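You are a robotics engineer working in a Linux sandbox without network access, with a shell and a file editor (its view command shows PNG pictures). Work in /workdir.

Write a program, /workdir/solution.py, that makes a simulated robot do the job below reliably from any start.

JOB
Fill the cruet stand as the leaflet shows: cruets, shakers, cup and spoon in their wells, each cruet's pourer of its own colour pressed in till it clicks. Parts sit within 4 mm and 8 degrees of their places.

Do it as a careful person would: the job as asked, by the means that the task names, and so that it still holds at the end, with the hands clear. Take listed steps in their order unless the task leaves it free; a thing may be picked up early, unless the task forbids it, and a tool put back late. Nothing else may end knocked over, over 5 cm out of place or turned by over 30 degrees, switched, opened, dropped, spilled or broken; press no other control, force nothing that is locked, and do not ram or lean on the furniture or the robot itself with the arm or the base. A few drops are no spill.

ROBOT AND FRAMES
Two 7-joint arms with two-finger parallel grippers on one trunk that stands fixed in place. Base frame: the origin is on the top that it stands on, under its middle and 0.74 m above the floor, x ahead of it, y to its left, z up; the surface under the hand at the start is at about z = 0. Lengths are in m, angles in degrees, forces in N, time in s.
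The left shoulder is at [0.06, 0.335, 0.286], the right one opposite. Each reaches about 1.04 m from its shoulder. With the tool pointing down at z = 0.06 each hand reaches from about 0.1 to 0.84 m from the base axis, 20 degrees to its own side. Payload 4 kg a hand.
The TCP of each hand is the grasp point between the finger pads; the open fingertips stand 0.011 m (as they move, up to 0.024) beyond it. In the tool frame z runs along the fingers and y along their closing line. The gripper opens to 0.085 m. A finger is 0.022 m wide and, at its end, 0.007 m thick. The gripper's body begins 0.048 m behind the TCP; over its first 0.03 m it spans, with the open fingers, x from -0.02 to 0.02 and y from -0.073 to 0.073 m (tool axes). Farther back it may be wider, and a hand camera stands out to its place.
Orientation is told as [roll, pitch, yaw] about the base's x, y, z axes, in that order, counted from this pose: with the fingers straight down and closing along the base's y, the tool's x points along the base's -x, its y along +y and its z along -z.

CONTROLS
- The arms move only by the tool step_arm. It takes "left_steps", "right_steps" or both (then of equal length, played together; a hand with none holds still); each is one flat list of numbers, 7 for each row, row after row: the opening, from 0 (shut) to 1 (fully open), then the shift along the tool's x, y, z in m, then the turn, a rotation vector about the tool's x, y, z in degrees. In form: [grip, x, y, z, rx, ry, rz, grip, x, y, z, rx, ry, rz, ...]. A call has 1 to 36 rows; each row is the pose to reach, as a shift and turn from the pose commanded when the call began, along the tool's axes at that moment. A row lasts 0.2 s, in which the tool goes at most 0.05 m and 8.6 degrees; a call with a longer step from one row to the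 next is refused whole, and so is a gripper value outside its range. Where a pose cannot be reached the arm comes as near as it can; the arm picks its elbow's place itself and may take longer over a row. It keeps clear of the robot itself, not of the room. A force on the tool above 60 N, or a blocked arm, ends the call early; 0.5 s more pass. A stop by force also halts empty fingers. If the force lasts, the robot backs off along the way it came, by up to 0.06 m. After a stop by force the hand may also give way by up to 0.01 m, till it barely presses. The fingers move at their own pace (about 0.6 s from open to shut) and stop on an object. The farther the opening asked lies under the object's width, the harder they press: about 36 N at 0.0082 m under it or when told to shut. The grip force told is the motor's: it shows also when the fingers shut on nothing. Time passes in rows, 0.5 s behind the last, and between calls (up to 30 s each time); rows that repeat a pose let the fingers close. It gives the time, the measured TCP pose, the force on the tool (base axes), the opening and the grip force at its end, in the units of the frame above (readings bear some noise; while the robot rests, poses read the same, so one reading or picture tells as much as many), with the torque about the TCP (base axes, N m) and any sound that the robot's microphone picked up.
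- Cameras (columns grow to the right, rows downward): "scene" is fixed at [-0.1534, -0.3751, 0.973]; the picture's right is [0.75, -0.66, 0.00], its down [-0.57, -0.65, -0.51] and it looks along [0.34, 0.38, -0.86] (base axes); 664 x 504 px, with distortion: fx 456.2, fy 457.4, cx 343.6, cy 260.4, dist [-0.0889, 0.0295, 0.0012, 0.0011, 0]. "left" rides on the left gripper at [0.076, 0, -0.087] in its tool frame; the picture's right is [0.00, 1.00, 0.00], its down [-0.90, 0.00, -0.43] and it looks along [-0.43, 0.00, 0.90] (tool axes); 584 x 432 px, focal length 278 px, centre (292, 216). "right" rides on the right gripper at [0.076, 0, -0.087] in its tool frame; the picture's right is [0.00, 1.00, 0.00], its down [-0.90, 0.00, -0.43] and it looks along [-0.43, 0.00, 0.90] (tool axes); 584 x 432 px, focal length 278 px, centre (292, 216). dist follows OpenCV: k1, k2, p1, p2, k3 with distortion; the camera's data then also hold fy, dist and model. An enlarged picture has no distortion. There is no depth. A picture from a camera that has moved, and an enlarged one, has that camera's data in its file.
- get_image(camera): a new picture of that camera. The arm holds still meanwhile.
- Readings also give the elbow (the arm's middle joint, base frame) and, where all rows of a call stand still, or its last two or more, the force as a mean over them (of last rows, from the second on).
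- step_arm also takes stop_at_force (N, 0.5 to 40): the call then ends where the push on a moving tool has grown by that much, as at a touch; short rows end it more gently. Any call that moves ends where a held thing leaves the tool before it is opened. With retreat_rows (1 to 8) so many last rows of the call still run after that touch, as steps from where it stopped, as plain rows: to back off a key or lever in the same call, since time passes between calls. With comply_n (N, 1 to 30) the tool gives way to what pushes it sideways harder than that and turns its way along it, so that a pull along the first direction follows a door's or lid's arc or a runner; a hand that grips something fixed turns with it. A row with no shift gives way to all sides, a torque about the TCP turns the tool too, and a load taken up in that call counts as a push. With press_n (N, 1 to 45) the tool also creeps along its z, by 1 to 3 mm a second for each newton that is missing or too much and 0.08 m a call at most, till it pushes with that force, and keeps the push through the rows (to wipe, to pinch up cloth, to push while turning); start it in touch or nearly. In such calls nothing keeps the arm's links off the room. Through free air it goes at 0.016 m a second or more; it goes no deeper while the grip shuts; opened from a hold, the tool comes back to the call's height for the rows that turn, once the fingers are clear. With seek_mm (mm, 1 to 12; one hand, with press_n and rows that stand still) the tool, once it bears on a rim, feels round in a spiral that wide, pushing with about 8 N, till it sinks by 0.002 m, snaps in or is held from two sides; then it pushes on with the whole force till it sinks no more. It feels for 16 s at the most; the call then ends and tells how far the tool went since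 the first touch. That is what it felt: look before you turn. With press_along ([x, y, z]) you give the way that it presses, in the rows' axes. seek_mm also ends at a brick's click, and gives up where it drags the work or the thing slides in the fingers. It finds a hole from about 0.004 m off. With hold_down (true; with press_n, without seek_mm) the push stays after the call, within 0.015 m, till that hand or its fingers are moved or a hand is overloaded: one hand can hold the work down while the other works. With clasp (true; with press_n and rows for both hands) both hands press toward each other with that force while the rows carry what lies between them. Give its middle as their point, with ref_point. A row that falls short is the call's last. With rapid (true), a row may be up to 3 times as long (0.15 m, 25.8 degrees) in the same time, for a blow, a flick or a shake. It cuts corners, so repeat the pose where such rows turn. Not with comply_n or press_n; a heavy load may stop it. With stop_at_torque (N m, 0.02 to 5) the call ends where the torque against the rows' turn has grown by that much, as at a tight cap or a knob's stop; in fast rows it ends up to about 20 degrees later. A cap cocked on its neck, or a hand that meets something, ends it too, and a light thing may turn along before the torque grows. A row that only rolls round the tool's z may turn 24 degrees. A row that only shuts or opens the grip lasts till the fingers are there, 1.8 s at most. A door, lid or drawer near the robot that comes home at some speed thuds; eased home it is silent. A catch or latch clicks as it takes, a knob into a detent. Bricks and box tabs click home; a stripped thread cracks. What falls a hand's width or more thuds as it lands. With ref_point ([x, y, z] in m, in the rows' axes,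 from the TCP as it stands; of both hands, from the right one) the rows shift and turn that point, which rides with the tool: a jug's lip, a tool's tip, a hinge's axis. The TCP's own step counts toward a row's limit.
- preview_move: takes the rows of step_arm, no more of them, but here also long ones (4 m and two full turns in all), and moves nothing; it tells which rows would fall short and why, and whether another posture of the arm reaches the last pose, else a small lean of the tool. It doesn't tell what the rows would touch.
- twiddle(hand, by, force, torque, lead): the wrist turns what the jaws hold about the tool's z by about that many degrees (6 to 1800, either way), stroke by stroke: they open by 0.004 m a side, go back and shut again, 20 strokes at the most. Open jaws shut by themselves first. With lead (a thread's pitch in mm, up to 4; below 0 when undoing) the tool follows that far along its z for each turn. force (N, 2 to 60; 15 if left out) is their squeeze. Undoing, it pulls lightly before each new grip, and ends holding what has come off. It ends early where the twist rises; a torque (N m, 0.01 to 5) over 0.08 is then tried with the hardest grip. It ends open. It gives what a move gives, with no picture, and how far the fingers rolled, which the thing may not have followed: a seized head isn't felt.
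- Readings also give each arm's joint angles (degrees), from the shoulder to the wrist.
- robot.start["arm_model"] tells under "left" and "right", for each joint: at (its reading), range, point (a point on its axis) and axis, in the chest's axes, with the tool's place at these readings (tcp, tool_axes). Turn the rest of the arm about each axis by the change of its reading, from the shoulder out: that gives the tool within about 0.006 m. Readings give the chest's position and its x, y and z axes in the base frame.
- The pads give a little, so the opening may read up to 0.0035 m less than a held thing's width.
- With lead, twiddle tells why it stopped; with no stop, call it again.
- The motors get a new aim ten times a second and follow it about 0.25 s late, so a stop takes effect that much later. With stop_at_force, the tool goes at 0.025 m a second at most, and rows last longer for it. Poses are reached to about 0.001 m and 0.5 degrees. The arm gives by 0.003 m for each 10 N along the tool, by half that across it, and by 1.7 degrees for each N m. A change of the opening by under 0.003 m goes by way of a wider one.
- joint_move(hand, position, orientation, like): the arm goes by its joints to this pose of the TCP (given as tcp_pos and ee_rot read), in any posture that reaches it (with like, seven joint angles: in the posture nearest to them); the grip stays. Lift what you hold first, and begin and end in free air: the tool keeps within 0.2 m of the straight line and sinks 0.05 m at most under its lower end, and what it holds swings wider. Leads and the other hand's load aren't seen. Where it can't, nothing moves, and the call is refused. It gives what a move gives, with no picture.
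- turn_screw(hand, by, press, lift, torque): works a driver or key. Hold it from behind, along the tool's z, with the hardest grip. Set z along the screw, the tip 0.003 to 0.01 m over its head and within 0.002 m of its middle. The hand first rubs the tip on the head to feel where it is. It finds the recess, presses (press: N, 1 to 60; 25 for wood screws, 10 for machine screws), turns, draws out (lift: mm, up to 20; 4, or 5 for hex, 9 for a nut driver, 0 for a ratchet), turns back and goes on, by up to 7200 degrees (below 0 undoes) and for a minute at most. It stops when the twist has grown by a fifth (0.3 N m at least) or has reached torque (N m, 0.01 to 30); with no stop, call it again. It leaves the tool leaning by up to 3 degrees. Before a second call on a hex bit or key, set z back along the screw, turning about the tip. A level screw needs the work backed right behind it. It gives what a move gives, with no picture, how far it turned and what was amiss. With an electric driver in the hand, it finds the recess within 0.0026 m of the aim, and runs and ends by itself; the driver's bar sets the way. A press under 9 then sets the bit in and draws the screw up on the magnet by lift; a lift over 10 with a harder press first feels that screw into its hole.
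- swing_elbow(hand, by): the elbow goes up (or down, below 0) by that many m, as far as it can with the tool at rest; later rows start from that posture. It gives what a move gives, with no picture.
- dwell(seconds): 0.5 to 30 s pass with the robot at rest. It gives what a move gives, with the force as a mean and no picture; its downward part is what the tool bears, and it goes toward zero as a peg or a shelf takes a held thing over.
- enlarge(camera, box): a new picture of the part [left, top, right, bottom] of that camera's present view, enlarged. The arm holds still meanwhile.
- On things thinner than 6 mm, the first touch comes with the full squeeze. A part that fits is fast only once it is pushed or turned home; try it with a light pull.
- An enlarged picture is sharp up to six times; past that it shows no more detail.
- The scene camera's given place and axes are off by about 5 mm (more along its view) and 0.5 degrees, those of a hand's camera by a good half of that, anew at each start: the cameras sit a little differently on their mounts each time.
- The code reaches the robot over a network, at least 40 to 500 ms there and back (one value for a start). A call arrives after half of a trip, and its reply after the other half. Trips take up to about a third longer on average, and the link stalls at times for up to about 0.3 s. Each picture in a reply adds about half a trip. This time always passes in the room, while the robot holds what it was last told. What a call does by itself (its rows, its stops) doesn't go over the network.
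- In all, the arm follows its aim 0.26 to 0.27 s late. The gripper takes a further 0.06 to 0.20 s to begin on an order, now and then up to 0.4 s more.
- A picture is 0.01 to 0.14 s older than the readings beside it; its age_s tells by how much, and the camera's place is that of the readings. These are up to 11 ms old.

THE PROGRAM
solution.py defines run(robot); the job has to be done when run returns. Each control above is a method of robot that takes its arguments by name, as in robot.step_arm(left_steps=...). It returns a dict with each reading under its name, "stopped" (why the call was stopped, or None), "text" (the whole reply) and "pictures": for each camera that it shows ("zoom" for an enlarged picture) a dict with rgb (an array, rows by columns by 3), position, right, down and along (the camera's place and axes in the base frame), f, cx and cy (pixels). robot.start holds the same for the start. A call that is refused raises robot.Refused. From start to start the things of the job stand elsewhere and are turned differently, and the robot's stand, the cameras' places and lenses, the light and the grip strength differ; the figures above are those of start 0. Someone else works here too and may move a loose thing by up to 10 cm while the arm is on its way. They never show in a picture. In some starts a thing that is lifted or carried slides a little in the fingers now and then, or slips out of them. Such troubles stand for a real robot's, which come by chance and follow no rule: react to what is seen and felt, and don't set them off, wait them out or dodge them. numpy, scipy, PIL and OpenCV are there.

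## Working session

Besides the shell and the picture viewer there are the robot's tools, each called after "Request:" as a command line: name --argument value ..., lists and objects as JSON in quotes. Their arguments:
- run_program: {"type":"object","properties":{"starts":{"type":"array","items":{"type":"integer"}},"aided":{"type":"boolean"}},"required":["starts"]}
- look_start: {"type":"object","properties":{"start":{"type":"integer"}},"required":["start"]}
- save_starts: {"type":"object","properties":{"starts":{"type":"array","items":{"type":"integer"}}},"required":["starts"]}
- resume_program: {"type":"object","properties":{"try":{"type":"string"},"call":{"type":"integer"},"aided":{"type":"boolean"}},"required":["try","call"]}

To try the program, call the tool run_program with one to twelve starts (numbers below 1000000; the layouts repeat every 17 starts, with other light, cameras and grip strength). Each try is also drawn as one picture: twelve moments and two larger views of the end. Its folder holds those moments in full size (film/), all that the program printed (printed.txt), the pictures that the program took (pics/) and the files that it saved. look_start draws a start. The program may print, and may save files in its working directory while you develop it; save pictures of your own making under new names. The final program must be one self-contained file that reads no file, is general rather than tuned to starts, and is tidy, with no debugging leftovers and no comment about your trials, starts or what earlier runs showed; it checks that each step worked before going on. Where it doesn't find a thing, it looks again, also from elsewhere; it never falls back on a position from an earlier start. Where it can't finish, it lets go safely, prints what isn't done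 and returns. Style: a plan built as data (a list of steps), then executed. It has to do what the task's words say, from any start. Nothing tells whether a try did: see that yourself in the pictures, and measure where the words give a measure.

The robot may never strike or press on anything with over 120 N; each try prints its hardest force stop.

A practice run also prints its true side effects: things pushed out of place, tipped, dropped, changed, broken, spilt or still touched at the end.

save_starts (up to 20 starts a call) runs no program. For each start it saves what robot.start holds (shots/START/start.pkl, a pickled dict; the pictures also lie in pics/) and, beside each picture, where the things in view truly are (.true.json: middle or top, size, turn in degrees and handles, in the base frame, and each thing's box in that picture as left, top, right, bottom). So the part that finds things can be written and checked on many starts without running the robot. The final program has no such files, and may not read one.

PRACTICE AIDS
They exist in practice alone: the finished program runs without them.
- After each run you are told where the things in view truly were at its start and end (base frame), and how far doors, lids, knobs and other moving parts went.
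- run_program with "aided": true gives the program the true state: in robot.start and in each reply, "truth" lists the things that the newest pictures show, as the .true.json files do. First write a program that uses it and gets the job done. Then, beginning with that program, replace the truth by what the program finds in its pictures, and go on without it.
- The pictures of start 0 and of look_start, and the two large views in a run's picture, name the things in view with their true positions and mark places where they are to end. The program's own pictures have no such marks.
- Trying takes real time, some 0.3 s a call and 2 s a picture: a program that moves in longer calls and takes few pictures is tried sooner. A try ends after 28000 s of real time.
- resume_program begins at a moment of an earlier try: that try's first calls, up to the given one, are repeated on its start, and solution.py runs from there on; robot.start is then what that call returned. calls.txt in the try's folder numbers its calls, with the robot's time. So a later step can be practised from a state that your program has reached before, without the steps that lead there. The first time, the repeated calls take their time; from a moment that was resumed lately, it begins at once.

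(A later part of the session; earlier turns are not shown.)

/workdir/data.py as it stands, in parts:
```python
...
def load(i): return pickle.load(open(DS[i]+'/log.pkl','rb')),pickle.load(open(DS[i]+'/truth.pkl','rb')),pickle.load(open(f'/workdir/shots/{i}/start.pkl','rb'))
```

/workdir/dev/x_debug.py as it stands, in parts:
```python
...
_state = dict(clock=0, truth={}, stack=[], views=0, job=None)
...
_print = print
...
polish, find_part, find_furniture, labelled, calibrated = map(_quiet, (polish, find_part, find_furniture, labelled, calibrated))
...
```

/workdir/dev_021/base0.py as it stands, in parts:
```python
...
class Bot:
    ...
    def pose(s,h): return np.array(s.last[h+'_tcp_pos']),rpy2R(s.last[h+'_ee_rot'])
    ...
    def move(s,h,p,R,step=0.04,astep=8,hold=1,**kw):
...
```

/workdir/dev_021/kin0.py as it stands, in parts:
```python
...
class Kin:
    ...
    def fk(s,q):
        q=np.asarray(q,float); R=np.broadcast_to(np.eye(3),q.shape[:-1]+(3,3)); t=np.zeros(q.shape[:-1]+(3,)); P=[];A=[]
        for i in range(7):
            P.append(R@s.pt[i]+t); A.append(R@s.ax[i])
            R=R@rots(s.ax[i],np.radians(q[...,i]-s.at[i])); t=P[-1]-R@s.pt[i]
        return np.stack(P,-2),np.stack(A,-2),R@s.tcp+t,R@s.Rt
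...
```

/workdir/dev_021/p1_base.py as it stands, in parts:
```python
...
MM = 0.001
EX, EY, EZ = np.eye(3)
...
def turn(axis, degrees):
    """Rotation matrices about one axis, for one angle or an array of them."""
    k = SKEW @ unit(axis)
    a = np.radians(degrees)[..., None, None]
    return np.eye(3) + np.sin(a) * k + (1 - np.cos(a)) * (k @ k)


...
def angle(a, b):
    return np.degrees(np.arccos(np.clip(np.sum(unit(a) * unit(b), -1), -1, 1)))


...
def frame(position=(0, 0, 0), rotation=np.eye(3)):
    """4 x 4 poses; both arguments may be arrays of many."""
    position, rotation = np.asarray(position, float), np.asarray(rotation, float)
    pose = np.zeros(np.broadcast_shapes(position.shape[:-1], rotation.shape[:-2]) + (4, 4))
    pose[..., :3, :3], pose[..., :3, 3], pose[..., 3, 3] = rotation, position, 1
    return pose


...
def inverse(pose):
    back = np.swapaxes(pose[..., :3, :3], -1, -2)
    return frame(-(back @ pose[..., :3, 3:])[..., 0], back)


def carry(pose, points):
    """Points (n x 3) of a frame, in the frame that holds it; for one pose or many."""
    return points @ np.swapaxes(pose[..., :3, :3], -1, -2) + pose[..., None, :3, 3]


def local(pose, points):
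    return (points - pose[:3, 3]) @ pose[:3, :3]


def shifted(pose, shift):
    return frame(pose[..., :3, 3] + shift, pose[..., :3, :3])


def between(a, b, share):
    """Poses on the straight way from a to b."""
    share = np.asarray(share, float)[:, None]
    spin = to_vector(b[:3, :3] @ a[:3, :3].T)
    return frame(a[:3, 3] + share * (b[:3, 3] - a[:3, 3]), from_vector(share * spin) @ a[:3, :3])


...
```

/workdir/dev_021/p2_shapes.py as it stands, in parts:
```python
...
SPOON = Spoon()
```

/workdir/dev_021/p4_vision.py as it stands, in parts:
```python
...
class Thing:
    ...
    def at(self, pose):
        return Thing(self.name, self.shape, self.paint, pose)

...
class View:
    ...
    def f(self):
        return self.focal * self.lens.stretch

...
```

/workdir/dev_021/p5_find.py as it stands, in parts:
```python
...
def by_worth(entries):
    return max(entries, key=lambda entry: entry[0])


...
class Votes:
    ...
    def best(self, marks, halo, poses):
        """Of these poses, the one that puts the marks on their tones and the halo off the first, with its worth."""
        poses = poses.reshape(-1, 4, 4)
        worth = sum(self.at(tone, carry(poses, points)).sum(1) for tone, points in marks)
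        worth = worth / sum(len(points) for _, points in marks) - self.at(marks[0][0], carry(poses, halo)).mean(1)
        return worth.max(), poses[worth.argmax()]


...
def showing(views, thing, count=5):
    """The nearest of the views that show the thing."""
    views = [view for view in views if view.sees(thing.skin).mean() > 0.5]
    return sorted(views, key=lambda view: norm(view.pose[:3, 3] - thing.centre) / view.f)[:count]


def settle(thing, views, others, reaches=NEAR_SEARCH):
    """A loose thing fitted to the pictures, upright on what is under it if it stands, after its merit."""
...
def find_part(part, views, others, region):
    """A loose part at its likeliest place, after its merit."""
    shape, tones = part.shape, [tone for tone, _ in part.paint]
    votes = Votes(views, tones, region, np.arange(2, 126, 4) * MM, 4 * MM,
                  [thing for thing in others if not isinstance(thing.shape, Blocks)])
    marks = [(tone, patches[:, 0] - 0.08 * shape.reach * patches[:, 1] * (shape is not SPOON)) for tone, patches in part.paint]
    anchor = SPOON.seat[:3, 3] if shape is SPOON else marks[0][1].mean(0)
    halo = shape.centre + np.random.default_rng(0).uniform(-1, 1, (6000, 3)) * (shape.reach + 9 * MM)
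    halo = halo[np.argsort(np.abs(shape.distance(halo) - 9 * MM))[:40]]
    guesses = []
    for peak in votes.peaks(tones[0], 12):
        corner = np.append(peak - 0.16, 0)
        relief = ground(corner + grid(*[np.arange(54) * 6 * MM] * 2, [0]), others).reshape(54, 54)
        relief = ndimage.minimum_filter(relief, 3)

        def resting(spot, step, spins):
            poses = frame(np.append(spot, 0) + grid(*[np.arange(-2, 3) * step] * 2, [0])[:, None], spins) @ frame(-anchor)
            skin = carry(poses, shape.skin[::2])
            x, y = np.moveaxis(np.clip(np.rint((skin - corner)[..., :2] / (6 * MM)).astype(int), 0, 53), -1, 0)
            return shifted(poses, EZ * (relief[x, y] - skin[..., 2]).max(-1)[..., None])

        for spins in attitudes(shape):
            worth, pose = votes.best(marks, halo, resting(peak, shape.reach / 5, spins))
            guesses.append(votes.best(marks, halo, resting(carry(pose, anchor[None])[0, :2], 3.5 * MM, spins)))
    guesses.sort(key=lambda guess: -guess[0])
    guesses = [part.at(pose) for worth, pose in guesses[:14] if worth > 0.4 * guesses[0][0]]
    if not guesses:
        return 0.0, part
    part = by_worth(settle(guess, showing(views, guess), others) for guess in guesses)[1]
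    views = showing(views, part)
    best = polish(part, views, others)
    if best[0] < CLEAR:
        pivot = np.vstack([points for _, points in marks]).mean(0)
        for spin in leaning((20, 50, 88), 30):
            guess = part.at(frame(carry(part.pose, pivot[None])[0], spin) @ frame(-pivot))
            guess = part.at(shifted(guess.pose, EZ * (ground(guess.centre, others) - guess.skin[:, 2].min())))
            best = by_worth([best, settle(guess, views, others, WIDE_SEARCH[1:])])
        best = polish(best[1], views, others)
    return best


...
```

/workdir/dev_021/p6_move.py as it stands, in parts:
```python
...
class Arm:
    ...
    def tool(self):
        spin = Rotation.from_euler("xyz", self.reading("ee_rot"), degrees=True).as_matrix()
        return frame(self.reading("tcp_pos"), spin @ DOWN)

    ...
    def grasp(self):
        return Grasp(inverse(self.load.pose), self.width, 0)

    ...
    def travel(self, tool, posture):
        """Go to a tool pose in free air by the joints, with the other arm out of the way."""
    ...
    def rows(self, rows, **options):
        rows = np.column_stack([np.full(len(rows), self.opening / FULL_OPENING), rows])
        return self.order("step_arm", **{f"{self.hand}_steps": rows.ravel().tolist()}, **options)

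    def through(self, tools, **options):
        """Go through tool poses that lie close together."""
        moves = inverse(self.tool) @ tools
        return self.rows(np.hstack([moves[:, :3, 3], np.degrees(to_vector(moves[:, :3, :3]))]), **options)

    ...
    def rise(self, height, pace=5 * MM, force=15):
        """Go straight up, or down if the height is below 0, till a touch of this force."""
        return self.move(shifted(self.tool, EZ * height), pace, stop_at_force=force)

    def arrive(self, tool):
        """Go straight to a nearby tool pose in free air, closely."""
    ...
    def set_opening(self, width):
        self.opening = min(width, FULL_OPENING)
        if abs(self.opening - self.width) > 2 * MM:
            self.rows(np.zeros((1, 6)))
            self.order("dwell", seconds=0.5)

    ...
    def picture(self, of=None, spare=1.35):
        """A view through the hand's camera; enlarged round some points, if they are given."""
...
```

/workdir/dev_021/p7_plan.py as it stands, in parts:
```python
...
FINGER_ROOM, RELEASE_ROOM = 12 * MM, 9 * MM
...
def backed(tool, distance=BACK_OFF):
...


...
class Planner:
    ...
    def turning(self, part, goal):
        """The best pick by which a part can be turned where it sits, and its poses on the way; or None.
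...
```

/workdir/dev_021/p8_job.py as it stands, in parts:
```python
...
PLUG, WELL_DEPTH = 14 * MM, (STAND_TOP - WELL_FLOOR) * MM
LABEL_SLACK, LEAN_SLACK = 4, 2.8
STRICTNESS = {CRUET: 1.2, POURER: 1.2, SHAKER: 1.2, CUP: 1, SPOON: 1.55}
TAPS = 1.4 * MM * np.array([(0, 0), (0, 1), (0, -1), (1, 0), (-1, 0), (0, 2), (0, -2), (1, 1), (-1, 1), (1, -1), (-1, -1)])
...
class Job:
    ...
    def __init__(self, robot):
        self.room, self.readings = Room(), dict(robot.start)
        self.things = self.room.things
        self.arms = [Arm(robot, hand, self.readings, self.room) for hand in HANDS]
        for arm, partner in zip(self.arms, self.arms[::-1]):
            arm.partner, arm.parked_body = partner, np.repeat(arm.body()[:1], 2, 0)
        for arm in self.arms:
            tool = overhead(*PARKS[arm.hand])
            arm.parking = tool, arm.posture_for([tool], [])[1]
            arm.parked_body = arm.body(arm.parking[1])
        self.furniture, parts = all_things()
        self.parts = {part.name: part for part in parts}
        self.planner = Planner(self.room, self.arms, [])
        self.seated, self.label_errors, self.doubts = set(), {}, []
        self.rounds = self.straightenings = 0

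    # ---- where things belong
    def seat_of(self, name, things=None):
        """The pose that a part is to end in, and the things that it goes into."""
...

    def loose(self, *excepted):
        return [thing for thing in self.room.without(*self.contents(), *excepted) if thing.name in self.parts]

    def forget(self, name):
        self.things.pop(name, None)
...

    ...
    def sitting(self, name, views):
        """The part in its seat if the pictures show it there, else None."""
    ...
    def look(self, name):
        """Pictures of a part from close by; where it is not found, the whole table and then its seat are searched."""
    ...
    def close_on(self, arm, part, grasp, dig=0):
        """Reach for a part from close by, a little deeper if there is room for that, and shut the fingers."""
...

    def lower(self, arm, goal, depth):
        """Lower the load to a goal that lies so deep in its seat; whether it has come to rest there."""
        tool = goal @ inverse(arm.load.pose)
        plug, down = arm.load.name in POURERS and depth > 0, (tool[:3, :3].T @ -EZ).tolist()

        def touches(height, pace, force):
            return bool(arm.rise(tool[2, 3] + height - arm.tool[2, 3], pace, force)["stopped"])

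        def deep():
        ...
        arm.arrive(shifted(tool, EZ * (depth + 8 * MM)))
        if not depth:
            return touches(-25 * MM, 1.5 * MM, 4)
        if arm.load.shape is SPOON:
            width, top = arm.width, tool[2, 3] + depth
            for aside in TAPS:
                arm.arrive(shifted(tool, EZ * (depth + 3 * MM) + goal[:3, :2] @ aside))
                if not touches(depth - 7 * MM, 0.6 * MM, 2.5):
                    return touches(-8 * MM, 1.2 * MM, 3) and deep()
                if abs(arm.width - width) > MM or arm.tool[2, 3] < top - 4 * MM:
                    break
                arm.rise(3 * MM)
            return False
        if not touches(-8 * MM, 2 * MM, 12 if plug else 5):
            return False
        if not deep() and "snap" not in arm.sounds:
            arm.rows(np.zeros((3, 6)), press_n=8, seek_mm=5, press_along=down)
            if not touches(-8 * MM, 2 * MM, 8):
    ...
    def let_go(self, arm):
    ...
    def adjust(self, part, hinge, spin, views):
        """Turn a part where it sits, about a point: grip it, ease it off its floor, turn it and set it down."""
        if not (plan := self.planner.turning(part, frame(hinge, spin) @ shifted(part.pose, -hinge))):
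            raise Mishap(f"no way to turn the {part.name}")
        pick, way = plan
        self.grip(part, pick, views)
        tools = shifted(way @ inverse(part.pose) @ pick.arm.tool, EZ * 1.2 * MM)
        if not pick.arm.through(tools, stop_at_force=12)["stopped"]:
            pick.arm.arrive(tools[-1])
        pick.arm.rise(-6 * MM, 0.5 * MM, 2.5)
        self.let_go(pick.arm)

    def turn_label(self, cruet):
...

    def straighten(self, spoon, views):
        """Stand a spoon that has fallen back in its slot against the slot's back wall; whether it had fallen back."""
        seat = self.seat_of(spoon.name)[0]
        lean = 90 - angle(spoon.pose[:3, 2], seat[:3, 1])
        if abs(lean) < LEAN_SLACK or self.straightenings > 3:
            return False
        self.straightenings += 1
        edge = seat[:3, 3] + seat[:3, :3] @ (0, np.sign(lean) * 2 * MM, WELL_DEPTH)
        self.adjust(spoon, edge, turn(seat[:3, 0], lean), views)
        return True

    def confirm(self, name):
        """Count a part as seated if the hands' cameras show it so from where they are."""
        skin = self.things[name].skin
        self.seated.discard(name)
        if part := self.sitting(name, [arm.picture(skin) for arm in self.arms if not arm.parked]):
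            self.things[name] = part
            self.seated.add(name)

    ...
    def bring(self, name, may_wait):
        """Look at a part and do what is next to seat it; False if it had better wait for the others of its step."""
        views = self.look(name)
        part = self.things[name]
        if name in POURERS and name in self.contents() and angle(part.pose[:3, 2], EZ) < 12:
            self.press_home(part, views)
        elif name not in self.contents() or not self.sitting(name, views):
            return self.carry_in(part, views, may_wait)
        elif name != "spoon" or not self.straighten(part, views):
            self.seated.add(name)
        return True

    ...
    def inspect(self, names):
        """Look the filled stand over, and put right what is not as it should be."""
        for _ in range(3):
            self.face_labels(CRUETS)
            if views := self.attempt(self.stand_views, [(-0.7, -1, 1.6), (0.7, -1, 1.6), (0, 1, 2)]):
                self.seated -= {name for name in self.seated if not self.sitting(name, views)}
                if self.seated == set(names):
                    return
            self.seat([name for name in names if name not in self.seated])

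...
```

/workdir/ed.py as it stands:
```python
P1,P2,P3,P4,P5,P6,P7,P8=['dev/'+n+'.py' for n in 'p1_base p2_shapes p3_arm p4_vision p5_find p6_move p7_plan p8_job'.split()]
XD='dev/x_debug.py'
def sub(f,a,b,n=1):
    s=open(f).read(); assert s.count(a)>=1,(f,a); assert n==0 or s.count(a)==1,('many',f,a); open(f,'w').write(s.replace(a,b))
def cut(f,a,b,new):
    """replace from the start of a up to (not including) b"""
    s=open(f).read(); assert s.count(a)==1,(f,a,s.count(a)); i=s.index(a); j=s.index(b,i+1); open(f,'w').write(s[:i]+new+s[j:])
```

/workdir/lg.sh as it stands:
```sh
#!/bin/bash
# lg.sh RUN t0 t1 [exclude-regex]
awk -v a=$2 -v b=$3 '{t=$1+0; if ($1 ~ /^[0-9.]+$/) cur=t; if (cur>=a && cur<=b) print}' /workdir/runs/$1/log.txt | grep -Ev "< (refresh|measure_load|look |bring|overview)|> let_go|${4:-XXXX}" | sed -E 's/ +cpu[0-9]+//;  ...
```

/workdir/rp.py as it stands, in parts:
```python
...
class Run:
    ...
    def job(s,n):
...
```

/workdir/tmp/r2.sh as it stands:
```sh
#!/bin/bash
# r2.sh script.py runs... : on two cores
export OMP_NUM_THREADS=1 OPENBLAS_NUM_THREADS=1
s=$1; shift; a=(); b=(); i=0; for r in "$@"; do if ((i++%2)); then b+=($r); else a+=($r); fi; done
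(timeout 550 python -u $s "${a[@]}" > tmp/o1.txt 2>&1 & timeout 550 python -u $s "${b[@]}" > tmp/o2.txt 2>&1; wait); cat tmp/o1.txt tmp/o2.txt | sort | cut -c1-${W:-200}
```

```bash
cd /workdir && cat mkresume.py; cat > tmp/e2.py <<'EOF'
from ed import *
sub(P5, '''    guesses = []
    for peak in votes.peaks''', '''
    def inside(worth, thing):
        return worth * (np.clip(thing.centre[:2], *region) == thing.centre[:2]).all(), thing

    guesses = []
    for peak in votes.peaks''')
sub(P5, '''    guesses = [part.at(pose) for worth, pose in guesses[:14] if worth > 0.4 * guesses[0][0]]
    if not guesses:
        return 0.0, part
    part = by_worth(settle(guess, showing(views, guess), others) for guess in guesses)[1]
''', '''    guesses = [guess for worth, guess in guesses[:14] if worth > 0.4 * guesses[0][0]]
    if not guesses:
        return 0.0, part
    part = by_worth(inside(*settle(guess, showing(views, guess), others)) for guess in guesses)[1]
''')
sub(P5, '''            guesses.append(votes.best(marks, halo, resting(carry(pose, anchor[None])[0, :2], 3.5 * MM, spins)))
''', '''            worth, pose = votes.best(marks, halo, resting(carry(pose, anchor[None])[0, :2], 3.5 * MM, spins))
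            guesses.append(inside(worth, part.at(pose)))
''')
sub(P5, '''        best = polish(best[1], views, others)
    return best
''', '''        best = polish(best[1], views, others)
    return inside(*best)
''')
EOF
PYTHONPATH=. python tmp/e2.py; tmp/r2.sh t50.py $(ls runs | grep -E "^(019|021)_")
```

```text
"""mkresume.py RUN n 'code' -> dev/x_resume.py ; prints the call to resume from"""
from rp import *
import base64,zlib
R=Run(sys.argv[1]); n=int(sys.argv[2]); r=R.recs[n]; nx=R.recs[min(n+1,len(R.recs)-1)]
S={k:v for k,v in R.S.items() if k not in('pictures','truth','text')}; S['pictures']={h:{k:(np.zeros(v.shape,np.uint8) if k=='rgb' else v) for k,v in R.S['pictures'][h].items()} for h in HANDS}
L={h:[(x['mount'],x['stretch'],x['balance']) for x in R.recs if x.get('hand')==h][-1] for h in HANDS}
blob=base64.b64encode(zlib.compress(pickle.dumps((S,L,r['readings'],nx['things'],nx['seated'],r['bounds'])))).decode()
open('dev/x_resume.py','w').write('''
import base64, zlib
def _run(robot):
    global PATIENCE, _CAP
    S, L, readings, things, seated, bounds = pickle.loads(zlib.decompress(base64.b64decode(%r)))
    robot.start = S
    job = Job(robot); job.readings.update(readings); job.room.bounds, job.room.unseen_height, job.seated = bounds, 0, seated
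    al = {t.name: t for t in job.furniture} | job.parts
    job.things.update({k: al[k].at(p) for k, p in things.items()})
    for a in job.arms:
        a.lens.mount, a.lens.stretch = L[a.hand][:2]; a.lens.balance(*L[a.hand][2]); a.opening = a.width
    job.arms[0].order("dwell", seconds=0.5)
    PATIENCE = job.readings["clock"] + %s; _CAP = PATIENCE + 300
    %s
    job.finish()
'''%(blob,sys.argv[4] if len(sys.argv)>4 else 600,sys.argv[3]))
print('call',r['call'],'clock',r['clock'])
34 L0 tilt0 true e0.49 t0.96 found 0.47 off0 | phantom 0.18 e0.19 t0.93 [ 235. -129.   25.] end 658
35 L1 tilt0 true e0.51 t0.84 found 0.43 off0 | phantom 0.00 e0.25 t0.91 [246. 538.  28.] end 520
36 L2 tilt0 true e0.49 t0.95 found 0.47 off0 | phantom 0.17 e0.29 t0.59 [383. 441.  40.] end 757
37 L3 tilt83 true e0.42 t0.84 found 0.22 off18 | phantom 0.08 e0.09 t0.56 [ 361. -597.   30.] end 607
38 L4 tilt0 true e0.44 t0.93 found 0.41 off0 | phantom 0.09 e0.13 t0.66 [ 328. -517.   34.] end 658
41 L7 tilt18 true e0.45 t0.90 found 0.41 off0 | phantom 0.00 e0.22 t0.84 [115. 584.  31.] end 559
42 L8 tilt0 true e0.46 t0.81 found 0.37 off0 | phantom 0.07 e0.09 t0.61 [140. 339.  28.] end 463
44 L10 tilt20 true e0.43 t0.89 found 0.38 off0 | phantom 0.11 e0.10 t0.85 [ 496. -547.   36.] end 658
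46 L12 tilt0 true e0.50 t0.89 found 0.45 off0 | phantom 0.15 e0.17 t0.87 [  65. -644.   33.] end 556
47 L13 tilt0 true e0.51 t0.99 found 0.51 off0 | phantom 0.05 e0.13 t0.38 [ 521. -602.   31.] end 559
49 L15 tilt0 true e0.56 t0.94 found 0.52 off0 | phantom 0.00 e0.06 t0.93 [229. 758.  30.] end 754
50 L16 tilt0 true e0.49 t0.81 found 0.41 off0 | phantom 0.12 e0.27 t0.77 [618. 147.  41.] end 556
51 L0 tilt0 true e0.51 t0.97 found 0.50 off0 | phantom 0.15 e0.19 t0.92 [ 241. -120.   29.] end 652
52 L1 tilt0 true e0.54 t0.84 found 0.45 off0 | phantom 0.07 e0.08 t0.54 [ 274. -693.   31.] end 502
53 L2 tilt0 true e0.52 t0.95 found 0.49 off0 | phantom 0.00 e0.34 t0.85 [198. 769.  39.] end 772
54 L3 tilt83 true e0.45 t0.80 found 0.22 off16 | phantom 0.00 e0.26 t0.97 [570. 632.  32.] end 610
55 L4 tilt0 true e0.49 t0.97 found 0.48 off0 | phantom 0.08 e0.17 t0.53 [ 332. -513.   26.] end 655
56 L5 tilt0 true e0.50 t0.82 found 0.41 off0 | phantom 0.10 e0.09 t0.83 [  63. -544.   31.] end 655
57 L6 tilt0 true e0.56 t0.96 found 0.54 off0 | phantom 0.20 e0.23 t0.88 [213. 659.  37.] end 673
58 L7 tilt18 true e0.46 t0.83 found 0.37 off0 | phantom 0.17 e0.21 t0.84 [ 99. 560.  37.] end 568
59 L8 tilt0 true e0.49 t0.71 found 0.35 off0 | phantom 0.27 e0.00 t0.20 [ 616. -747.   36.] end 457
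60 L9 tilt0 true e0.50 t0.97 found 0.49 off0 | phantom 0.00 e0.24 t0.99 [197. 632.  33.] end 604
61 L10 tilt19 true e0.44 t0.89 found 0.39 off0 | phantom 0.11 e0.13 t0.91 [  71. -548.   29.] end 655
62 L11 tilt0 true e0.49 t0.96 found 0.47 off0 | phantom 0.00 e0.20 t0.82 [116. 585.  30.] end 559
```

```bash
cd /workdir && cat > dev/x_exp.py <<'EOF'


def _experiment(job):
    views = job.look("spoon")
    fallen = job.sitting("spoon", views)
    seat = job.seat_of("spoon")[0]
    lean = 90 - angle(fallen.pose[:3, 2], seat[:3, 1])
    edge = seat[:3, 3] + seat[:3, :3] @ (0, 2 * MM, WELL_DEPTH)
    spun = lambda a: frame(edge, turn(seat[:3, 0], a)) @ shifted(fallen.pose, -edge)
    pick, way = job.planner.turning(fallen, spun(lean))
    arm = pick.arm
    arm.set_opening(pick.grasp.width + FINGER_ROOM)
    arm.travel(backed(fallen.pose @ pick.grasp.tool), pick.posture)

    def true_lean():
        arm.picture()
        t = _state["truth"]["steel tablespoon"]
        return local(seat, np.array(t["centre"]))[1] * 1e3

    def cycle(start, by, push):
        part = fallen.at(spun(start))
        arm.set_opening(pick.grasp.width + FINGER_ROOM)
        job.close_on(arm, part, pick.grasp, 4.5 * MM)
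        job.forget("spoon")
        tools = shifted(between(part.pose, spun(start + by), np.linspace(0, 1, 25)) @ inverse(part.pose) @ arm.tool, EZ * 1.2 * MM)
        if not arm.through(tools, stop_at_force=12)["stopped"]:
            arm.arrive(tools[-1])
        y0 = arm.tool[1, 3]
        if push:
            arm.move(shifted(arm.tool, seat[:3, 1] * 3 * MM), pace=0.3 * MM, stop_at_force=push)
        y1 = arm.tool[1, 3]
        arm.rise(-6 * MM, 0.5 * MM, 2.5)
        y2 = arm.tool[1, 3]
        job.let_go(arm)
        return "%.1f,%.1f" % ((y1 - y0) * 1e3, (y2 - y1) * 1e3)

    _print("lean est %.1f true y %.1f" % (lean, true_lean()))
    for by, push in [(5.2, 0), (4.4, 0), (3.8, 0), (5.2, 2), (4.4, 2), (3.8, 2)]:
        out = []
        for _ in range(4):
            y = true_lean()
            if y < 10.7:
                cycle(4.3, -4.0, 0)
                y = true_lean()
            d = cycle(0, by, push)
            out.append("%.1f>%.1f(%s)" % (y, true_lean(), d))
        _print(by, push, *out)
EOF
python mkresume.py 021_start56 176 '_experiment(job)' 2500; ./build.sh dev/x_debug.py dev/x_exp.py dev/x_resume.py
```

```text
call 855 clock 1534.7
2585 solution.py
```

Request:
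resume_program --try "021_start56" --call 855 --aided true

```text
start 56: the program ran to its end; ended at 2791 s after 658 calls; force stops 0; side effects: none; picture: runs/022_start56/film.png
truly, at the start (base frame, m): cruet stand middle [0.259, 0.023, 0.019], turned -180.0 degrees; oil cruet middle [0.195, 0.394, 0.059], turned -83.0 degrees; balsamic cruet middle [0.352, 0.318, 0.071], turned 159.0 degrees; lemon cruet middle [0.462, 0.39, 0.071], turned -171.0 degrees; syrup cruet middle [0.324, 0.533, 0.059], turned -133.0 degrees; steel mixing cup middle [0.368, -0.133, 0.04], turned 174.0 degrees; steel tablespoon middle [0.462, -0.283, 0.016], turned -6.0 degrees; salt shaker middle [0.467, 0.184, 0.035], turned 45.0 degrees; pepper shaker middle [0.452, 0.533, 0.017], turned 2.0 degrees; green pourer middle [0.467, -0.099, 0.041], turned 100.0 degrees; purple pourer middle [0.332, -0.313, 0.041], turned -160.0 degrees; yellow pourer middle [0.48, -0.156, 0.041], turned -123.0 degrees; orange pourer middle [0.452, -0.027, 0.029], turned 24.0 degrees; drying board middle [0.358, -0.209, 0.018], turned -97.0 degrees; bamboo board middle [0.347, 0.358, 0.006], turned -89.0 degrees; leaflet middle [0.628, 0.064, 0.133], turned -89.0 degrees
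truly, at the end (base frame, m): cruet stand middle [0.259, 0.022, 0.019], turned -180.0 degrees; oil cruet middle [0.36, -0.019, 0.073], turned -180.0 degrees; balsamic cruet middle [0.293, -0.019, 0.073], turned 180.0 degrees; lemon cruet middle [0.224, -0.019, 0.073], turned 177.0 degrees; syrup cruet middle [0.158, -0.021, 0.073], turned -178.0 degrees; steel mixing cup middle [0.353, 0.06, 0.042], turned -156.0 degrees; steel tablespoon middle [0.285, 0.041, 0.08], turned -180.0 degrees; salt shaker middle [0.222, 0.052, 0.049], turned -1.0 degrees; pepper shaker middle [0.159, 0.052, 0.049], turned 149.0 degrees; green pourer middle [0.36, -0.019, 0.147], turned 10.0 degrees; purple pourer middle [0.293, -0.019, 0.147], turned 6.0 degrees; yellow pourer middle [0.224, -0.019, 0.147], turned -52.0 degrees; orange pourer middle [0.158, -0.021, 0.147], turned 10.0 degrees
lean est 4.6 true y 11.8
5.2 0 11.8>7.8(0.0,0.0) 11.8>11.8(0.0,0.3) 11.8>8.8(0.0,0.3) 11.8>11.8(0.0,0.2)
4.4 0 11.8>11.8(0.0,0.3) 11.8>8.8(0.0,0.4) 11.8>11.8(0.0,0.0) 11.8>8.8(0.0,0.3)
3.8 0 11.8>11.8(0.0,0.3) 11.8>11.8(0.0,0.5) 11.8>8.8(0.0,0.2) 11.8>11.8(0.0,0.1)
5.2 2 11.8>7.8(0.1,0.3) 11.8>11.8(-1.5,-0.4) 11.8>8.8(-1.2,0.5) 11.8>11.8(-1.1,0.3)
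4.4 2 11.8>7.8(-0.3,0.0) 11.8>7.8(-0.3,0.3) 11.8>11.8(-0.5,0.4) 11.8>7.8(-0.4,0.3)
3.8 2 11.8>11.8(-0.3,0.2) 11.8>11.8(-0.2,0.1) 11.8>11.8(-0.1,0.4) 11.8>11.8(-0.6,0.2)
2791s Not done: the spoon is not in its place.
truth: ['spoon 4mm t5 y0'] cpu 6 views 63
```

```bash
cd /workdir && python - <<'EOF'
s=open('dev/x_exp.py').read()
s=s.replace("def cycle(start, by, push):","def cycle(start, by, push, down=0, soft=0):")
s=s.replace('''        y2 = arm.tool[1, 3]
''','''        y2 = arm.tool[1, 3]
        if down:
            arm.rise(-down * MM)
        if soft:
            arm.opening = arm.width - 1 * MM
            arm.rows(np.zeros((4, 6)))
''')
s=s.replace("for by, push in [(5.2, 0), (4.4, 0), (3.8, 0), (5.2, 2), (4.4, 2), (3.8, 2)]:","for by, push, down, soft in [(4.7, 1.5, 0, 0), (4.7, 1.5, 0.8, 0), (4.7, 0, 0.8, 0), (4.7, 1.5, 0, 1), (6.0, 0, 0.8, 0)]:")
s=s.replace("range(4):","range(7):").replace("d = cycle(0, by, push)","d = cycle(0, by, push, down, soft)").replace('''"%.1f>%.1f(%s)" % (y, true_lean(), d)''','''"%s%.0f(%s)" % ("" if y > 10.7 else "?", true_lean(), d)''').replace("_print(by, push, *out)","_print(by, push, down, soft, *out)")
open('dev/x_exp.py','w').write(s)
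EOF
./build.sh dev/x_debug.py dev/x_exp.py dev/x_resume.py; ./lg.sh 022_start56 1560 1800 "support|refresh|check_stand|polish|look|close_on|f5" | cut -c1-100 | head -40
```

```text
2590 solution.py
1578.7 call 25 {f5} [283.6 62. 101.1] F [0.7, 0.5, -0.5] w26.0 
1582.3 call 26 {f2.5} [285.1 58.2 94.4] F [0.5, -0.3, -0.3] w26.0 
1590.7 call 29 {f12} [284.7 63.2 94.5] F [0.1, 0.7, 0.5] w14.2 
1596.1 call 32 {f2.5} [284.6 63.4 93.5] F [-0.2, 0.1, 0.4] w14.2 STOP touch
1612.8 call 43 {f5} [284.4 66.8 99.5] F [-0.8, 0.3, 0.4] w25.9 
1616.5 call 44 {f2.5} [284.4 62.3 94.1] F [-0.1, -0.5, 0.0] w25.9 
1625.0 call 47 {f12} [284.6 58.5 96.2] F [-0.2, -1.9, -0.3] w14.2 
1631.3 call 51 {f2.5} [284. 57.8 95. ] F [0.1, -1.8, -0.7] w14.2 STOP touch
1647.7 call 61 {f5} [284. 62.3 100.1] F [-0.5, -0.4, 0.4] w26.1 
1651.2 call 62 {f2.5} [284.6 58.8 95.3] F [0.8, -0.3, -0.3] w26.1 
1659.8 call 65 {f12} [285.2 63.7 95.7] F [0.1, 0.9, -0.8] w14.0 
1666.5 call 69 {f2.5} [284.9 64.1 94.3] F [0.0, -0.3, 1.5] w14.0 STOP touch
1683.3 call 80 {f5} [284.7 62.8 101.4] F [-0.8, 0.2, 0.0] w25.9 
1687.1 call 81 {f2.5} [284.9 57.9 94.5] F [0.2, 0.0, 0.0] w25.9 
1695.7 call 84 {f12} [284.2 63.3 95. ] F [-0.2, -0.5, -0.8] w14.1 
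1700.8 call 87 {f2.5} [284.9 63.6 93.7] F [-0.7, 0.6, 0.0] w14.1 STOP touch
1716.3 call 97 {f5} [283.5 66.4 99.6] F [-0.1, 0.1, -0.1] w25.8 
1719.9 call 98 {f2.5} [285.2 63.2 95. ] F [-0.5, -0.9, -0.7] w25.8 
1728.5 call 101 {f12} [285.4 59. 96.3] F [-0.7, 2.4, -0.2] w14.1 
1735.2 call 105 {f2.5} [285.1 59.3 96.8] F [1.0, 0.6, -0.4] w14.1 STOP touch
1751.6 call 115 {f5} [284.3 62. 100.7] F [-0.2, 1.1, -1.2] w26.0 
1755.2 call 116 {f2.5} [284.6 59. 94.5] F [-0.2, 0.3, -0.1] w26.0 
1763.7 call 119 {f12} [284.6 63.5 95.6] F [-0.4, 1.1, -0.7] w14.2 
1770.3 call 123 {f2.5} [284.8 64.5 93.7] F [0.2, -0.8, 0.9] w14.2 STOP touch
1787.4 call 134 {f5} [284.7 61.9 100.6] F [-0.3, 0.8, 0.7] w26.2 
1791.0 call 135 {f2.5} [284.3 58.4 95.9] F [-0.6, 0.1, 0.5] w26.2 
1799.7 call 138 {f12} [284.6 62.8 96. ] F [0.1, 0.4, 0.5] w13.9 
```

Request:
resume_program --try "021_start56" --call 855 --aided true

```text
start 56: the program ran to its end; ended at 3892 s after 1229 calls; force stops 0; side effects: none; picture: runs/023_start56/film.png
truly, at the start (base frame, m): cruet stand middle [0.259, 0.023, 0.019], turned -180.0 degrees; oil cruet middle [0.195, 0.394, 0.059], turned -83.0 degrees; balsamic cruet middle [0.352, 0.318, 0.071], turned 159.0 degrees; lemon cruet middle [0.462, 0.39, 0.071], turned -171.0 degrees; syrup cruet middle [0.324, 0.533, 0.059], turned -133.0 degrees; steel mixing cup middle [0.368, -0.133, 0.04], turned 174.0 degrees; steel tablespoon middle [0.462, -0.283, 0.016], turned -6.0 degrees; salt shaker middle [0.467, 0.184, 0.035], turned 45.0 degrees; pepper shaker middle [0.452, 0.533, 0.017], turned 2.0 degrees; green pourer middle [0.467, -0.099, 0.041], turned 100.0 degrees; purple pourer middle [0.332, -0.313, 0.041], turned -160.0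 degrees; yellow pourer middle [0.48, -0.156, 0.041], turned -123.0 degrees; orange pourer middle [0.452, -0.027, 0.029], turned 24.0 degrees; drying board middle [0.358, -0.209, 0.018], turned -97.0 degrees; bamboo board middle [0.347, 0.358, 0.006], turned -89.0 degrees; leaflet middle [0.628, 0.064, 0.133], turned -89.0 degrees
truly, at the end (base frame, m): cruet stand middle [0.259, 0.022, 0.019], turned -180.0 degrees; oil cruet middle [0.36, -0.019, 0.073], turned -180.0 degrees; balsamic cruet middle [0.293, -0.019, 0.073], turned 180.0 degrees; lemon cruet middle [0.225, -0.019, 0.073], turned 177.0 degrees; syrup cruet middle [0.158, -0.021, 0.073], turned -178.0 degrees; steel mixing cup middle [0.353, 0.059, 0.042], turned -156.0 degrees; steel tablespoon middle [0.286, 0.041, 0.08], turned -180.0 degrees; salt shaker middle [0.222, 0.052, 0.049], turned -1.0 degrees; pepper shaker middle [0.159, 0.052, 0.049], turned 149.0 degrees; green pourer middle [0.36, -0.019, 0.147], turned 10.0 degrees; purple pourer middle [0.293, -0.019, 0.147], turned 6.0 degrees; yellow pourer middle [0.224, -0.019, 0.147], turned -52.0 degrees; orange pourer middle [0.158, -0.021, 0.147], turned 10.0 degrees
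lean est 4.2 true y 11.7
4.7 1.5 0 0 8(0.0,0.2) 9(-0.1,0.2) 12(-0.5,0.4) 8(-0.3,0.3) 9(-0.8,0.2) 8(-1.3,0.0) 8(-0.2,0.0)
4.7 1.5 0.8 0 9(0.0,0.2) 8(0.0,0.2) 9(0.0,0.2) 9(0.0,0.1) 9(-0.1,-0.1) 8(-0.5,0.2) 9(-0.6,0.2)
4.7 0 0.8 0 9(0.0,0.3) 9(0.0,0.1) 8(0.0,0.0) 8(0.0,0.1) 8(0.0,0.0) 9(0.0,0.0) 12(0.0,0.2)
4.7 1.5 0 1 9(-0.4,0.2) 8(-0.1,0.3) 9(-0.3,0.2) 9(-0.1,-0.2) 9(-0.1,0.2) 9(0.0,0.1) 9(-0.1,0.1)
6.0 0 0.8 0 9(0.0,0.6) 9(0.0,-0.2) 9(0.0,-0.9) 12(0.0,0.5) 12(0.0,-0.4) 9(0.0,0.2) 12(0.0,0.3)
3892s Not done: the spoon is not in its place.
truth: ['spoon 4mm t5 y0'] cpu 11 views 105
```

```bash
cd /workdir && cat > tmp/e3.py <<'EOF'
from ed import *
sub(P8, "LABEL_SLACK, LEAN_SLACK = 4, 2.8\n", "LABEL_SLACK, LEAN_SLACK, SLOT_PLAY = 4, 2.8, 4.7\n")
sub(P8, "        self.rounds = self.straightenings = 0\n", "        self.rounds = 0\n")
sub(P8, '''    def loose(self, *excepted):''', '''    def fallen(self, part):
        """1 for a spoon that has fallen back in its slot, -1 for one that has fallen forward, else 0."""
        lean = 90 - angle(part.pose[:3, 2], self.things["stand"].pose[:3, 1])
        return np.sign(lean) if part.shape is SPOON and abs(lean) > LEAN_SLACK else 0

    def loose(self, *excepted):''')
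sub(P8, '''    def lower(self, arm, goal, depth):''', '''    def set_down(self, arm):
        """Lower a load that hangs just over the floor of its seat; a spoon stays upright only against its slot's back wall."""
        if spoon := arm.load.shape is SPOON:
            arm.move(shifted(arm.tool, self.things["stand"].pose[:3, 1] * 3 * MM), pace=0.3 * MM, stop_at_force=1.5)
        if arm.rise(-6 * MM, 0.5 * MM, 2.5)["stopped"] and spoon:
            arm.rise(-0.8 * MM)

    def lower(self, arm, goal, depth):''')
sub(P8, '''                    return touches(-8 * MM, 1.2 * MM, 3) and deep()
''', '''                    if home := touches(-8 * MM, 1.2 * MM, 3) and deep():
                        arm.rise(1.2 * MM)
                        self.set_down(arm)
                    return home
''')
sub(P8, '''        pick.arm.rise(-6 * MM, 0.5 * MM, 2.5)
        self.let_go(pick.arm)
''', '''        self.set_down(pick.arm)
        self.let_go(pick.arm)
''')
cut(P8, '''    def straighten(self, spoon, views):''', '''    def confirm(self, name):''', '''    def straighten(self, spoon, views):
        """Stand a spoon that has fallen in its slot upright, turning it about the edge that it leans on."""
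        seat, side = self.seat_of(spoon.name)[0], self.fallen(spoon)
        edge = seat[:3, 3] + seat[:3, :3] @ (0, side * 2 * MM, WELL_DEPTH)
        self.adjust(spoon, edge, turn(seat[:3, 0], side * SLOT_PLAY), views)

''')
sub(P8, '''        elif name != "spoon" or not self.straighten(part, views):
            self.seated.add(name)
''', '''        elif self.fallen(part):
            self.straighten(part, views)
        else:
            self.seated.add(name)
''')
sub(P8, '''                self.seated -= {name for name in self.seated if not self.sitting(name, views)}
''', '''                self.seated = {name for name in self.seated if (part := self.sitting(name, views)) and not self.fallen(part)}
''')
EOF
PYTHONPATH=. python tmp/e3.py; ./build.sh dev/x_debug.py
for s in 51 52 53 54 55 56 57 58 59 60 61 62; do f=runs/021_start$s/log.txt; echo "$s overv $(grep -c '> overview' $f) furn $(awk '$1>200 && /find_furniture/' $f | wc -l) ref $(grep -c REFUSED $f) stop $(grep STOP $f | grep -vc touch) miss $(grep -c 'lower  = False' $f) seek $(grep -c seek_mm $f) aside $(grep -c '> set_aside' $f) turn $(grep -c '> turn_label' $f) press $(grep -c '> press_home' $f) hand $(grep -c '> hand_over' $f) nowatch $(grep -c NOWATCH $f) rrt $(grep -c '< search = \[' $f) rrtfail $(grep -c '< search  = None  cpu' $f) grips $(grep -c '> grip' $f) maxF $(grep -o 'F \[[^]]*\]' $f | tr -d 'F[],' | awk '{m=sqrt($1^2+$2^2+$3^2); if(m>x)x=m}END{printf "%.0f",x}')"; done; grep -h "REFUSED\|STOP" runs/021_*/log.txt | grep -v touch | cut -c1-230
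```

```text
2535 solution.py
51 overv 1 furn 0 ref 0 stop 1 miss 0 seek 0 aside 0 turn 1 press 0 hand 0 nowatch 0 rrt 0 rrtfail 0 grips 15 maxF 2
52 overv 1 furn 1 ref 1 stop 0 miss 0 seek 0 aside 0 turn 2 press 0 hand 0 nowatch 1 rrt 0 rrtfail 6 grips 18 maxF 2
53 overv 1 furn 0 ref 0 stop 0 miss 0 seek 0 aside 0 turn 1 press 0 hand 0 nowatch 0 rrt 0 rrtfail 0 grips 16 maxF 2
54 overv 3 furn 2 ref 2 stop 0 miss 0 seek 0 aside 1 turn 1 press 0 hand 0 nowatch 0 rrt 0 rrtfail 0 grips 17 maxF 2
55 overv 1 furn 1 ref 0 stop 0 miss 0 seek 0 aside 0 turn 0 press 0 hand 0 nowatch 0 rrt 0 rrtfail 0 grips 17 maxF 2
56 overv 1 furn 1 ref 0 stop 0 miss 0 seek 0 aside 0 turn 1 press 0 hand 0 nowatch 0 rrt 0 rrtfail 0 grips 18 maxF 3
57 overv 1 furn 1 ref 1 stop 0 miss 0 seek 0 aside 0 turn 2 press 0 hand 0 nowatch 0 rrt 0 rrtfail 0 grips 17 maxF 3
58 overv 1 furn 0 ref 0 stop 2 miss 0 seek 1 aside 1 turn 3 press 0 hand 0 nowatch 0 rrt 0 rrtfail 0 grips 21 maxF 6
59 overv 1 furn 0 ref 0 stop 0 miss 0 seek 0 aside 0 turn 1 press 0 hand 0 nowatch 0 rrt 0 rrtfail 0 grips 15 maxF 2
60 overv 1 furn 1 ref 0 stop 0 miss 0 seek 0 aside 0 turn 0 press 0 hand 0 nowatch 0 rrt 0 rrtfail 0 grips 14 maxF 2
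61 overv 1 furn 0 ref 4 stop 1 miss 0 seek 0 aside 0 turn 1 press 0 hand 0 nowatch 0 rrt 0 rrtfail 2 grips 18 maxF 2
62 overv 1 furn 3 ref 1 stop 0 miss 0 seek 0 aside 0 turn 2 press 0 hand 1 nowatch 0 rrt 0 rrtfail 0 grips 18 maxF 2
1106.5   call 665 step_arm {'stop_at_force': 15} [ 326.3 -102.9  104.3] F [-0.3, -0.5, 0.2] w0.0  STOP stopped in row 13 (right hand): the held thing left the tool; the commanded pose is now the measured one
 835.3    REFUSED joint_move it found no way there; nothing moved [-131.  -61.  -32.  117.   35.  114.   85.] from [array([-105.,   26., -121.,  119.,  -41.,  111.,  -95.])]
1512.0    REFUSED joint_move it found no way there; nothing moved [ 100.   54.  -25.   85.   64.  114. -153.] from [array([ 102.,   72.,  -22.,   82.,   66.,  105., -165.])]
1512.0    REFUSED joint_move it found no way there; nothing moved [ 100.   54.  -25.   85.   64.  114. -153.] from [array([ 102.,   72.,  -22.,   82.,   66.,  105., -165.])]
 746.4   REFUSED joint_move it found no way there; nothing moved [ 99.  61.  19. 110.  45. 113. -80.] from [array([ 100.,   44.,    1.,   92.,   40.,   87., -117.])]
 269.6   call 142 step_arm {'stop_at_force': 15} [413.2 294.  190.7] F [0.2, -0.3, 0.7] w0.0  STOP stopped in row 1 (left hand): the held thing left the tool; the commanded pose is now the measured one
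 972.5    call 551 joint_move {} [231.3  -8.9 118.6] F [0.3, 0.3, -0.2] w0.0  STOP stopped (right hand): the held thing left the tool; the commanded pose is now the measured one
 968.4     call 565 step_arm {'stop_at_force': 12} [120.2  25.6 165.1] F [0.0, 0.5, -0.3] w0.2  STOP stopped in row 4 (right hand): the held thing left the tool; the commanded pose is now the measured one
1079.5    REFUSED joint_move it found no way there; nothing moved [-152.  -49.   11.  139.   39.  112.  -69.] from [array([-158.,  -30.,   24.,  132.,   46.,  101.,  -65.])]
1083.5    REFUSED joint_move it found no way there; nothing moved [-149.  -34.    5.  130.   29.  107.  -64.] from [array([-155.,  -31.,   13.,  129.,   43.,  103.,  -66.])]
1085.5    REFUSED joint_move it found no way there; nothing moved [-151.  -40.   -9.  126.   30.  114.  -59.] from [array([-151.,  -36.,    2.,  128.,   36.,  109.,  -64.])]
1095.2    REFUSED joint_move it found no way there; nothing moved [-119.  -52.  -36.   99.   -1.  107.  -68.] from [array([-128.,  -49.,  -28.,  106.,    8.,  107.,  -66.])]
1317.3    REFUSED joint_move it found no way there; nothing moved [  3.  55. -10. 106. -70. 101.   3.] from [array([ 15.,  52.,  -2.,  79., -52., 106.,  -3.])]
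```

```bash
cd /workdir && ./lg.sh 021_start61 930 1130 "support|refresh|check_stand|< look" | cut -c1-150; echo; ./lg.sh 021_start52 700 1000 "support|refresh|check_stand|< look|polish|close_on|f5|f15" | cut -c1-130
```

```text
 937.6 call 546 {f5} [329. -315.8 51.1] F [0.3, 0.3, -0.2] w38.4 
 940.1 < close_on right = None
 943.5 call 549 {f15} [328.8 -315.7 101.2] F [0.0, 0.5, 0.4] w7.3 
 943.5 > put right None
 943.5 < choose_place right = [Place(c1.7 [117. 29. 118.] yaw38),[syrup cruet]]
 961.5 load v118 best 0.00 moved [2.3 -3.4 2.9] 8.7deg w7.3 orange pourer@[120. 26. 200.] 
 961.5 > lower right P[118. 29. 118.] 0.01
 968.4 call 565 {f12} [120.2 25.6 165.1] F [0.0, 0.5, -0.3] w0.2 STOP stopped in row 4 (right hand): the held thing left the tool; the commanded pose 
 972.2 PRINT the orange pourer slipped out of the fingers
 972.2 > free_hands
 975.1 call 567 {f15} [120.1 25.3 205.4] F [0.2, -0.1, -0.6] w0.2 
 975.1 > bring orange pourer False
 975.1 > look orange pourer
 989.4 < sitting orange pourer = None
 989.4 polish [v119,v120,v121,v122] [0.00,orange pourer@[120. 25. 30.]]
 989.4 polish [v119,v120,v121,v122] [0.09,orange pourer@[118. 32. 148.]]
 989.4 find_part [v119,v120,v121,v122] [0.53,orange pourer@[158. -125. 12.]]
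 998.2 polish [v119..v124] [0.50,orange pourer@[158. -124. 13.]]
 998.2 < way orange pourer@[158. -124. 13.] = Pick(left c11.2 slant60 w27 z36 rest[360. -80. 0.])
 998.2 > grip orange pourer@[158. -124. 13.] Pick(left c11.2 slant60 w27 z36 rest[360. -80. 0.]) [v119..v124]
1029.6 call 600 {f5} [160.5 -131.1 30.1] F [0.0, 0.3, 0.0] w39.0 
1031.9 < close_on left = None
1035.3 call 603 {f15} [161.1 -131.6 79.6] F [1.0, 0.0, 0.7] w26.2 
1035.3 > put left P[360. -80. 0.]
1035.3 < choose_place left = [Place(c7.4 [118. 29. 118.] yaw38),[syrup cruet]]
1052.3 < search = [.,.,.,.,.,.,.,.,.,.,.,.,.]
1065.4 load v128 best 0.00 moved [0.4 -0.2 0.1] 1.3deg w26.2 orange pourer@[118. 29. 197.] 
1065.4 > lower left P[118. 29. 118.] 0.01
1074.5 call 625 {f12} [127.8 15.3 154.6] F [0.2, 0.3, 1.0] w26.2 heard:snap STOP touch
1074.5 < lower = True
1079.5 < put = True
1079.5 < sitting orange pourer = orange pourer@[117. 29. 148.]
1079.5 > seat [salt shaker,pepper shaker]
1079.5 > bring salt shaker True
1079.5 > look salt shaker
1079.5 < search = [.,.,.,.,.,.,.,.,.,.,.,.,.,.,.,.,.,.,.,.,.]
1079.5 REFUSED joint_move it found no way there; nothing moved [-152. -49. 11. 139. 39. 112. -69.] from [array([-158., -30., 24., 132., 46., 101., -65
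1079.5 < search = [.,.,.,.,.,.,.,.,.,.,.,.,.,.,.,.,.]
1083.5 REFUSED joint_move it found no way there; nothing moved [-149. -34. 5. 130. 29. 107. -64.] from [array([-155., -31., 13., 129., 43., 103., -66.
1083.5 < search = [.,.,.,.,.,.,.,.,.,.,.,.]
1085.5 REFUSED joint_move it found no way there; nothing moved [-151. -40. -9. 126. 30. 114. -59.] from [array([-151., -36., 2., 128., 36., 109., -64.
1085.5 < search = [.,.,.,.,.,.,.,.,.,.,.,.,.,.,.,.,.,.]
1095.2 REFUSED joint_move it found no way there; nothing moved [-119. -52. -36. 99. -1. 107. -68.] from [array([-128., -49., -28., 106., 8., 107., -66
1105.6 < search = [.,.,.,.,.,.,.]

 712.1 call 393 {f5} [243. -55.9 141.1] F [-0.3, 0.5, 0.4] w38.3 
 720.3 call 396 {f12} [242.2 -56. 141.2] F [0.3, -0.2, -1.3] w27.0 
 724.9 call 399 {f2.5} [242.8 -55.6 141. ] F [0.0, -0.7, 0.1] w27.0 STOP touch
 730.0 < sitting balsamic cruet = balsamic cruet@[243. -56. 74.]
 730.0 > turn_label lemon cruet
 730.0 > look lemon cruet
 738.0 < sitting lemon cruet = lemon cruet@[310. -55. 73.]
 738.0 < sitting lemon cruet = lemon cruet@[310. -55. 74.]
 738.0 > adjust lemon cruet@[310. -55. 74.] . . [v81,v82,v83,v84]
 738.0 > grip lemon cruet@[310. -55. 74.] Pick(right c0.4 slant0 w26 z127 restNone) [v81,v82,v83,v84]
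 750.7 call 418 {f5} [310.3 -54.4 141.2] F [0.7, 0.0, 0.8] w38.3 
 759.0 call 421 {f12} [310.8 -54. 142.6] F [-0.1, 0.2, -1.7] w25.9 
 765.0 call 425 {f2.5} [310.1 -54.5 141.6] F [-0.2, 0.5, 0.0] w25.9 STOP touch
 770.2 < sitting lemon cruet = lemon cruet@[309. -54. 75.]
 770.2 > seat [balsamic cruet,lemon cruet]
 770.2 > read_labels [oil cruet,balsamic cruet,lemon cruet,syrup cruet]
 784.3 < sitting oil cruet = oil cruet@[175. -59. 72.]
 784.3 labelled [v87,v88,v89,v90] [oil cruet@[175. -59. 72.],0.33]
 790.8 labelled [v87..v91] [oil cruet@[175. -59. 72.],0.33]
 790.8 < search = [.,.,.,.,.,.,.,.,.,.,.,.,.,.,.,.,.]
 815.6 labelled [v87..v92] [oil cruet@[175. -59. 72.],0.35]
 815.6 < find_label oil cruet@[175. -59. 72.] = oil cruet@[175. -59. 72.]
 815.6 < sitting balsamic cruet = balsamic cruet@[243. -56. 72.]
 815.6 labelled [v87,v88,v89,v90] [balsamic cruet@[243. -56. 72.],0.51]
 815.6 < find_label balsamic cruet@[243. -56. 72.] = balsamic cruet@[243. -56. 72.]
 815.6 < sitting lemon cruet = lemon cruet@[309. -54. 73.]
 815.6 labelled [v87,v88,v89,v90] [lemon cruet@[309. -54. 73.],0.39]
 815.6 < find_label lemon cruet@[309. -54. 73.] = lemon cruet@[309. -54. 73.]
 815.6 < sitting syrup cruet = syrup cruet@[376. -52. 72.]
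 815.6 labelled [v87,v88,v89,v90] [syrup cruet@[376. -52. 72.],-0.00]
 815.6 < search = [.,.,.,.,.,.,.,.,.,.,.,.,.,.,.,.,.,.,.,.,.,.]
 835.3 REFUSED joint_move it found no way there; nothing moved [-131. -61. -32. 117. 35. 114. 85.] from [array([-105., 26., -121.,
 865.1 labelled [v87..v93] [syrup cruet@[376. -52. 72.],0.32]
 878.7 labelled [v87..v94] [syrup cruet@[376. -52. 72.],0.40]
 878.7 < find_label syrup cruet@[376. -52. 72.] = syrup cruet@[376. -52. 72.]
 878.7 < read_labels = None oil -1.0/0 bal 0.8/0 lem 2.5/0 syr -2.2/0
 878.7 > seat .
 878.7 > bring green pourer True
 878.7 > look green pourer
 887.9 < way green pourer@[420. -552. 29.] = Pick(right c2.3 slant0 w27 z39 restNone)
 887.9 > grip green pourer@[420. -552. 29.] Pick(right c2.3 slant0 w27 z39 restNone) [v95,v96,v97,v98]
 904.6 call 500 {f5} [419.8 -551.2 39.7] F [-0.1, 1.2, -0.5] w39.2 
 910.5 call 503 {f15} [419.9 -551.2 89.6] F [0.8, -0.3, -0.3] w26.6 
 910.5 > put right None
 910.5 < choose_place right = [Place(c1.3 [175. -59. 117.] yaw46),[oil cruet]]
 926.5 load v102 best 0.00 moved [0.7 -0. 0.3] 0.4deg w26.6 green pourer@[176. -60. 197.] 
 926.5 > lower right P[175. -60. 117.] 0.01
 935.8 call 518 {f12} [174.2 -59.6 157.8] F [-0.5, 0.1, 0.1] w26.6 heard:snap STOP touch
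 935.8 < lower = True
 940.9 < put = True
 940.9 < sitting green pourer = green pourer@[175. -60. 148.]
 940.9 > bring purple pourer True
 940.9 > look purple pourer
 963.8 < way purple pourer@[223. -541. 29.] = Pick(right c3.3 slant15 w27 z38 restNone)
 963.8 > grip purple pourer@[223. -541. 29.] Pick(right c3.3 slant15 w27 z38 restNone) [v105,v106,v107,v108]
 982.0 call 548 {f5} [226.8 -540.8 38.4] F [0.0, -0.4, 0.1] w39.2 
 988.0 call 551 {f15} [227.9 -541.4 88.5] F [0.8, -0.1, 0.3] w26.2 
 988.0 > put right None
 988.0 < choose_place right = [Place(c1.4 [244. -57. 117.] yaw167),[balsamic cruet]]
```

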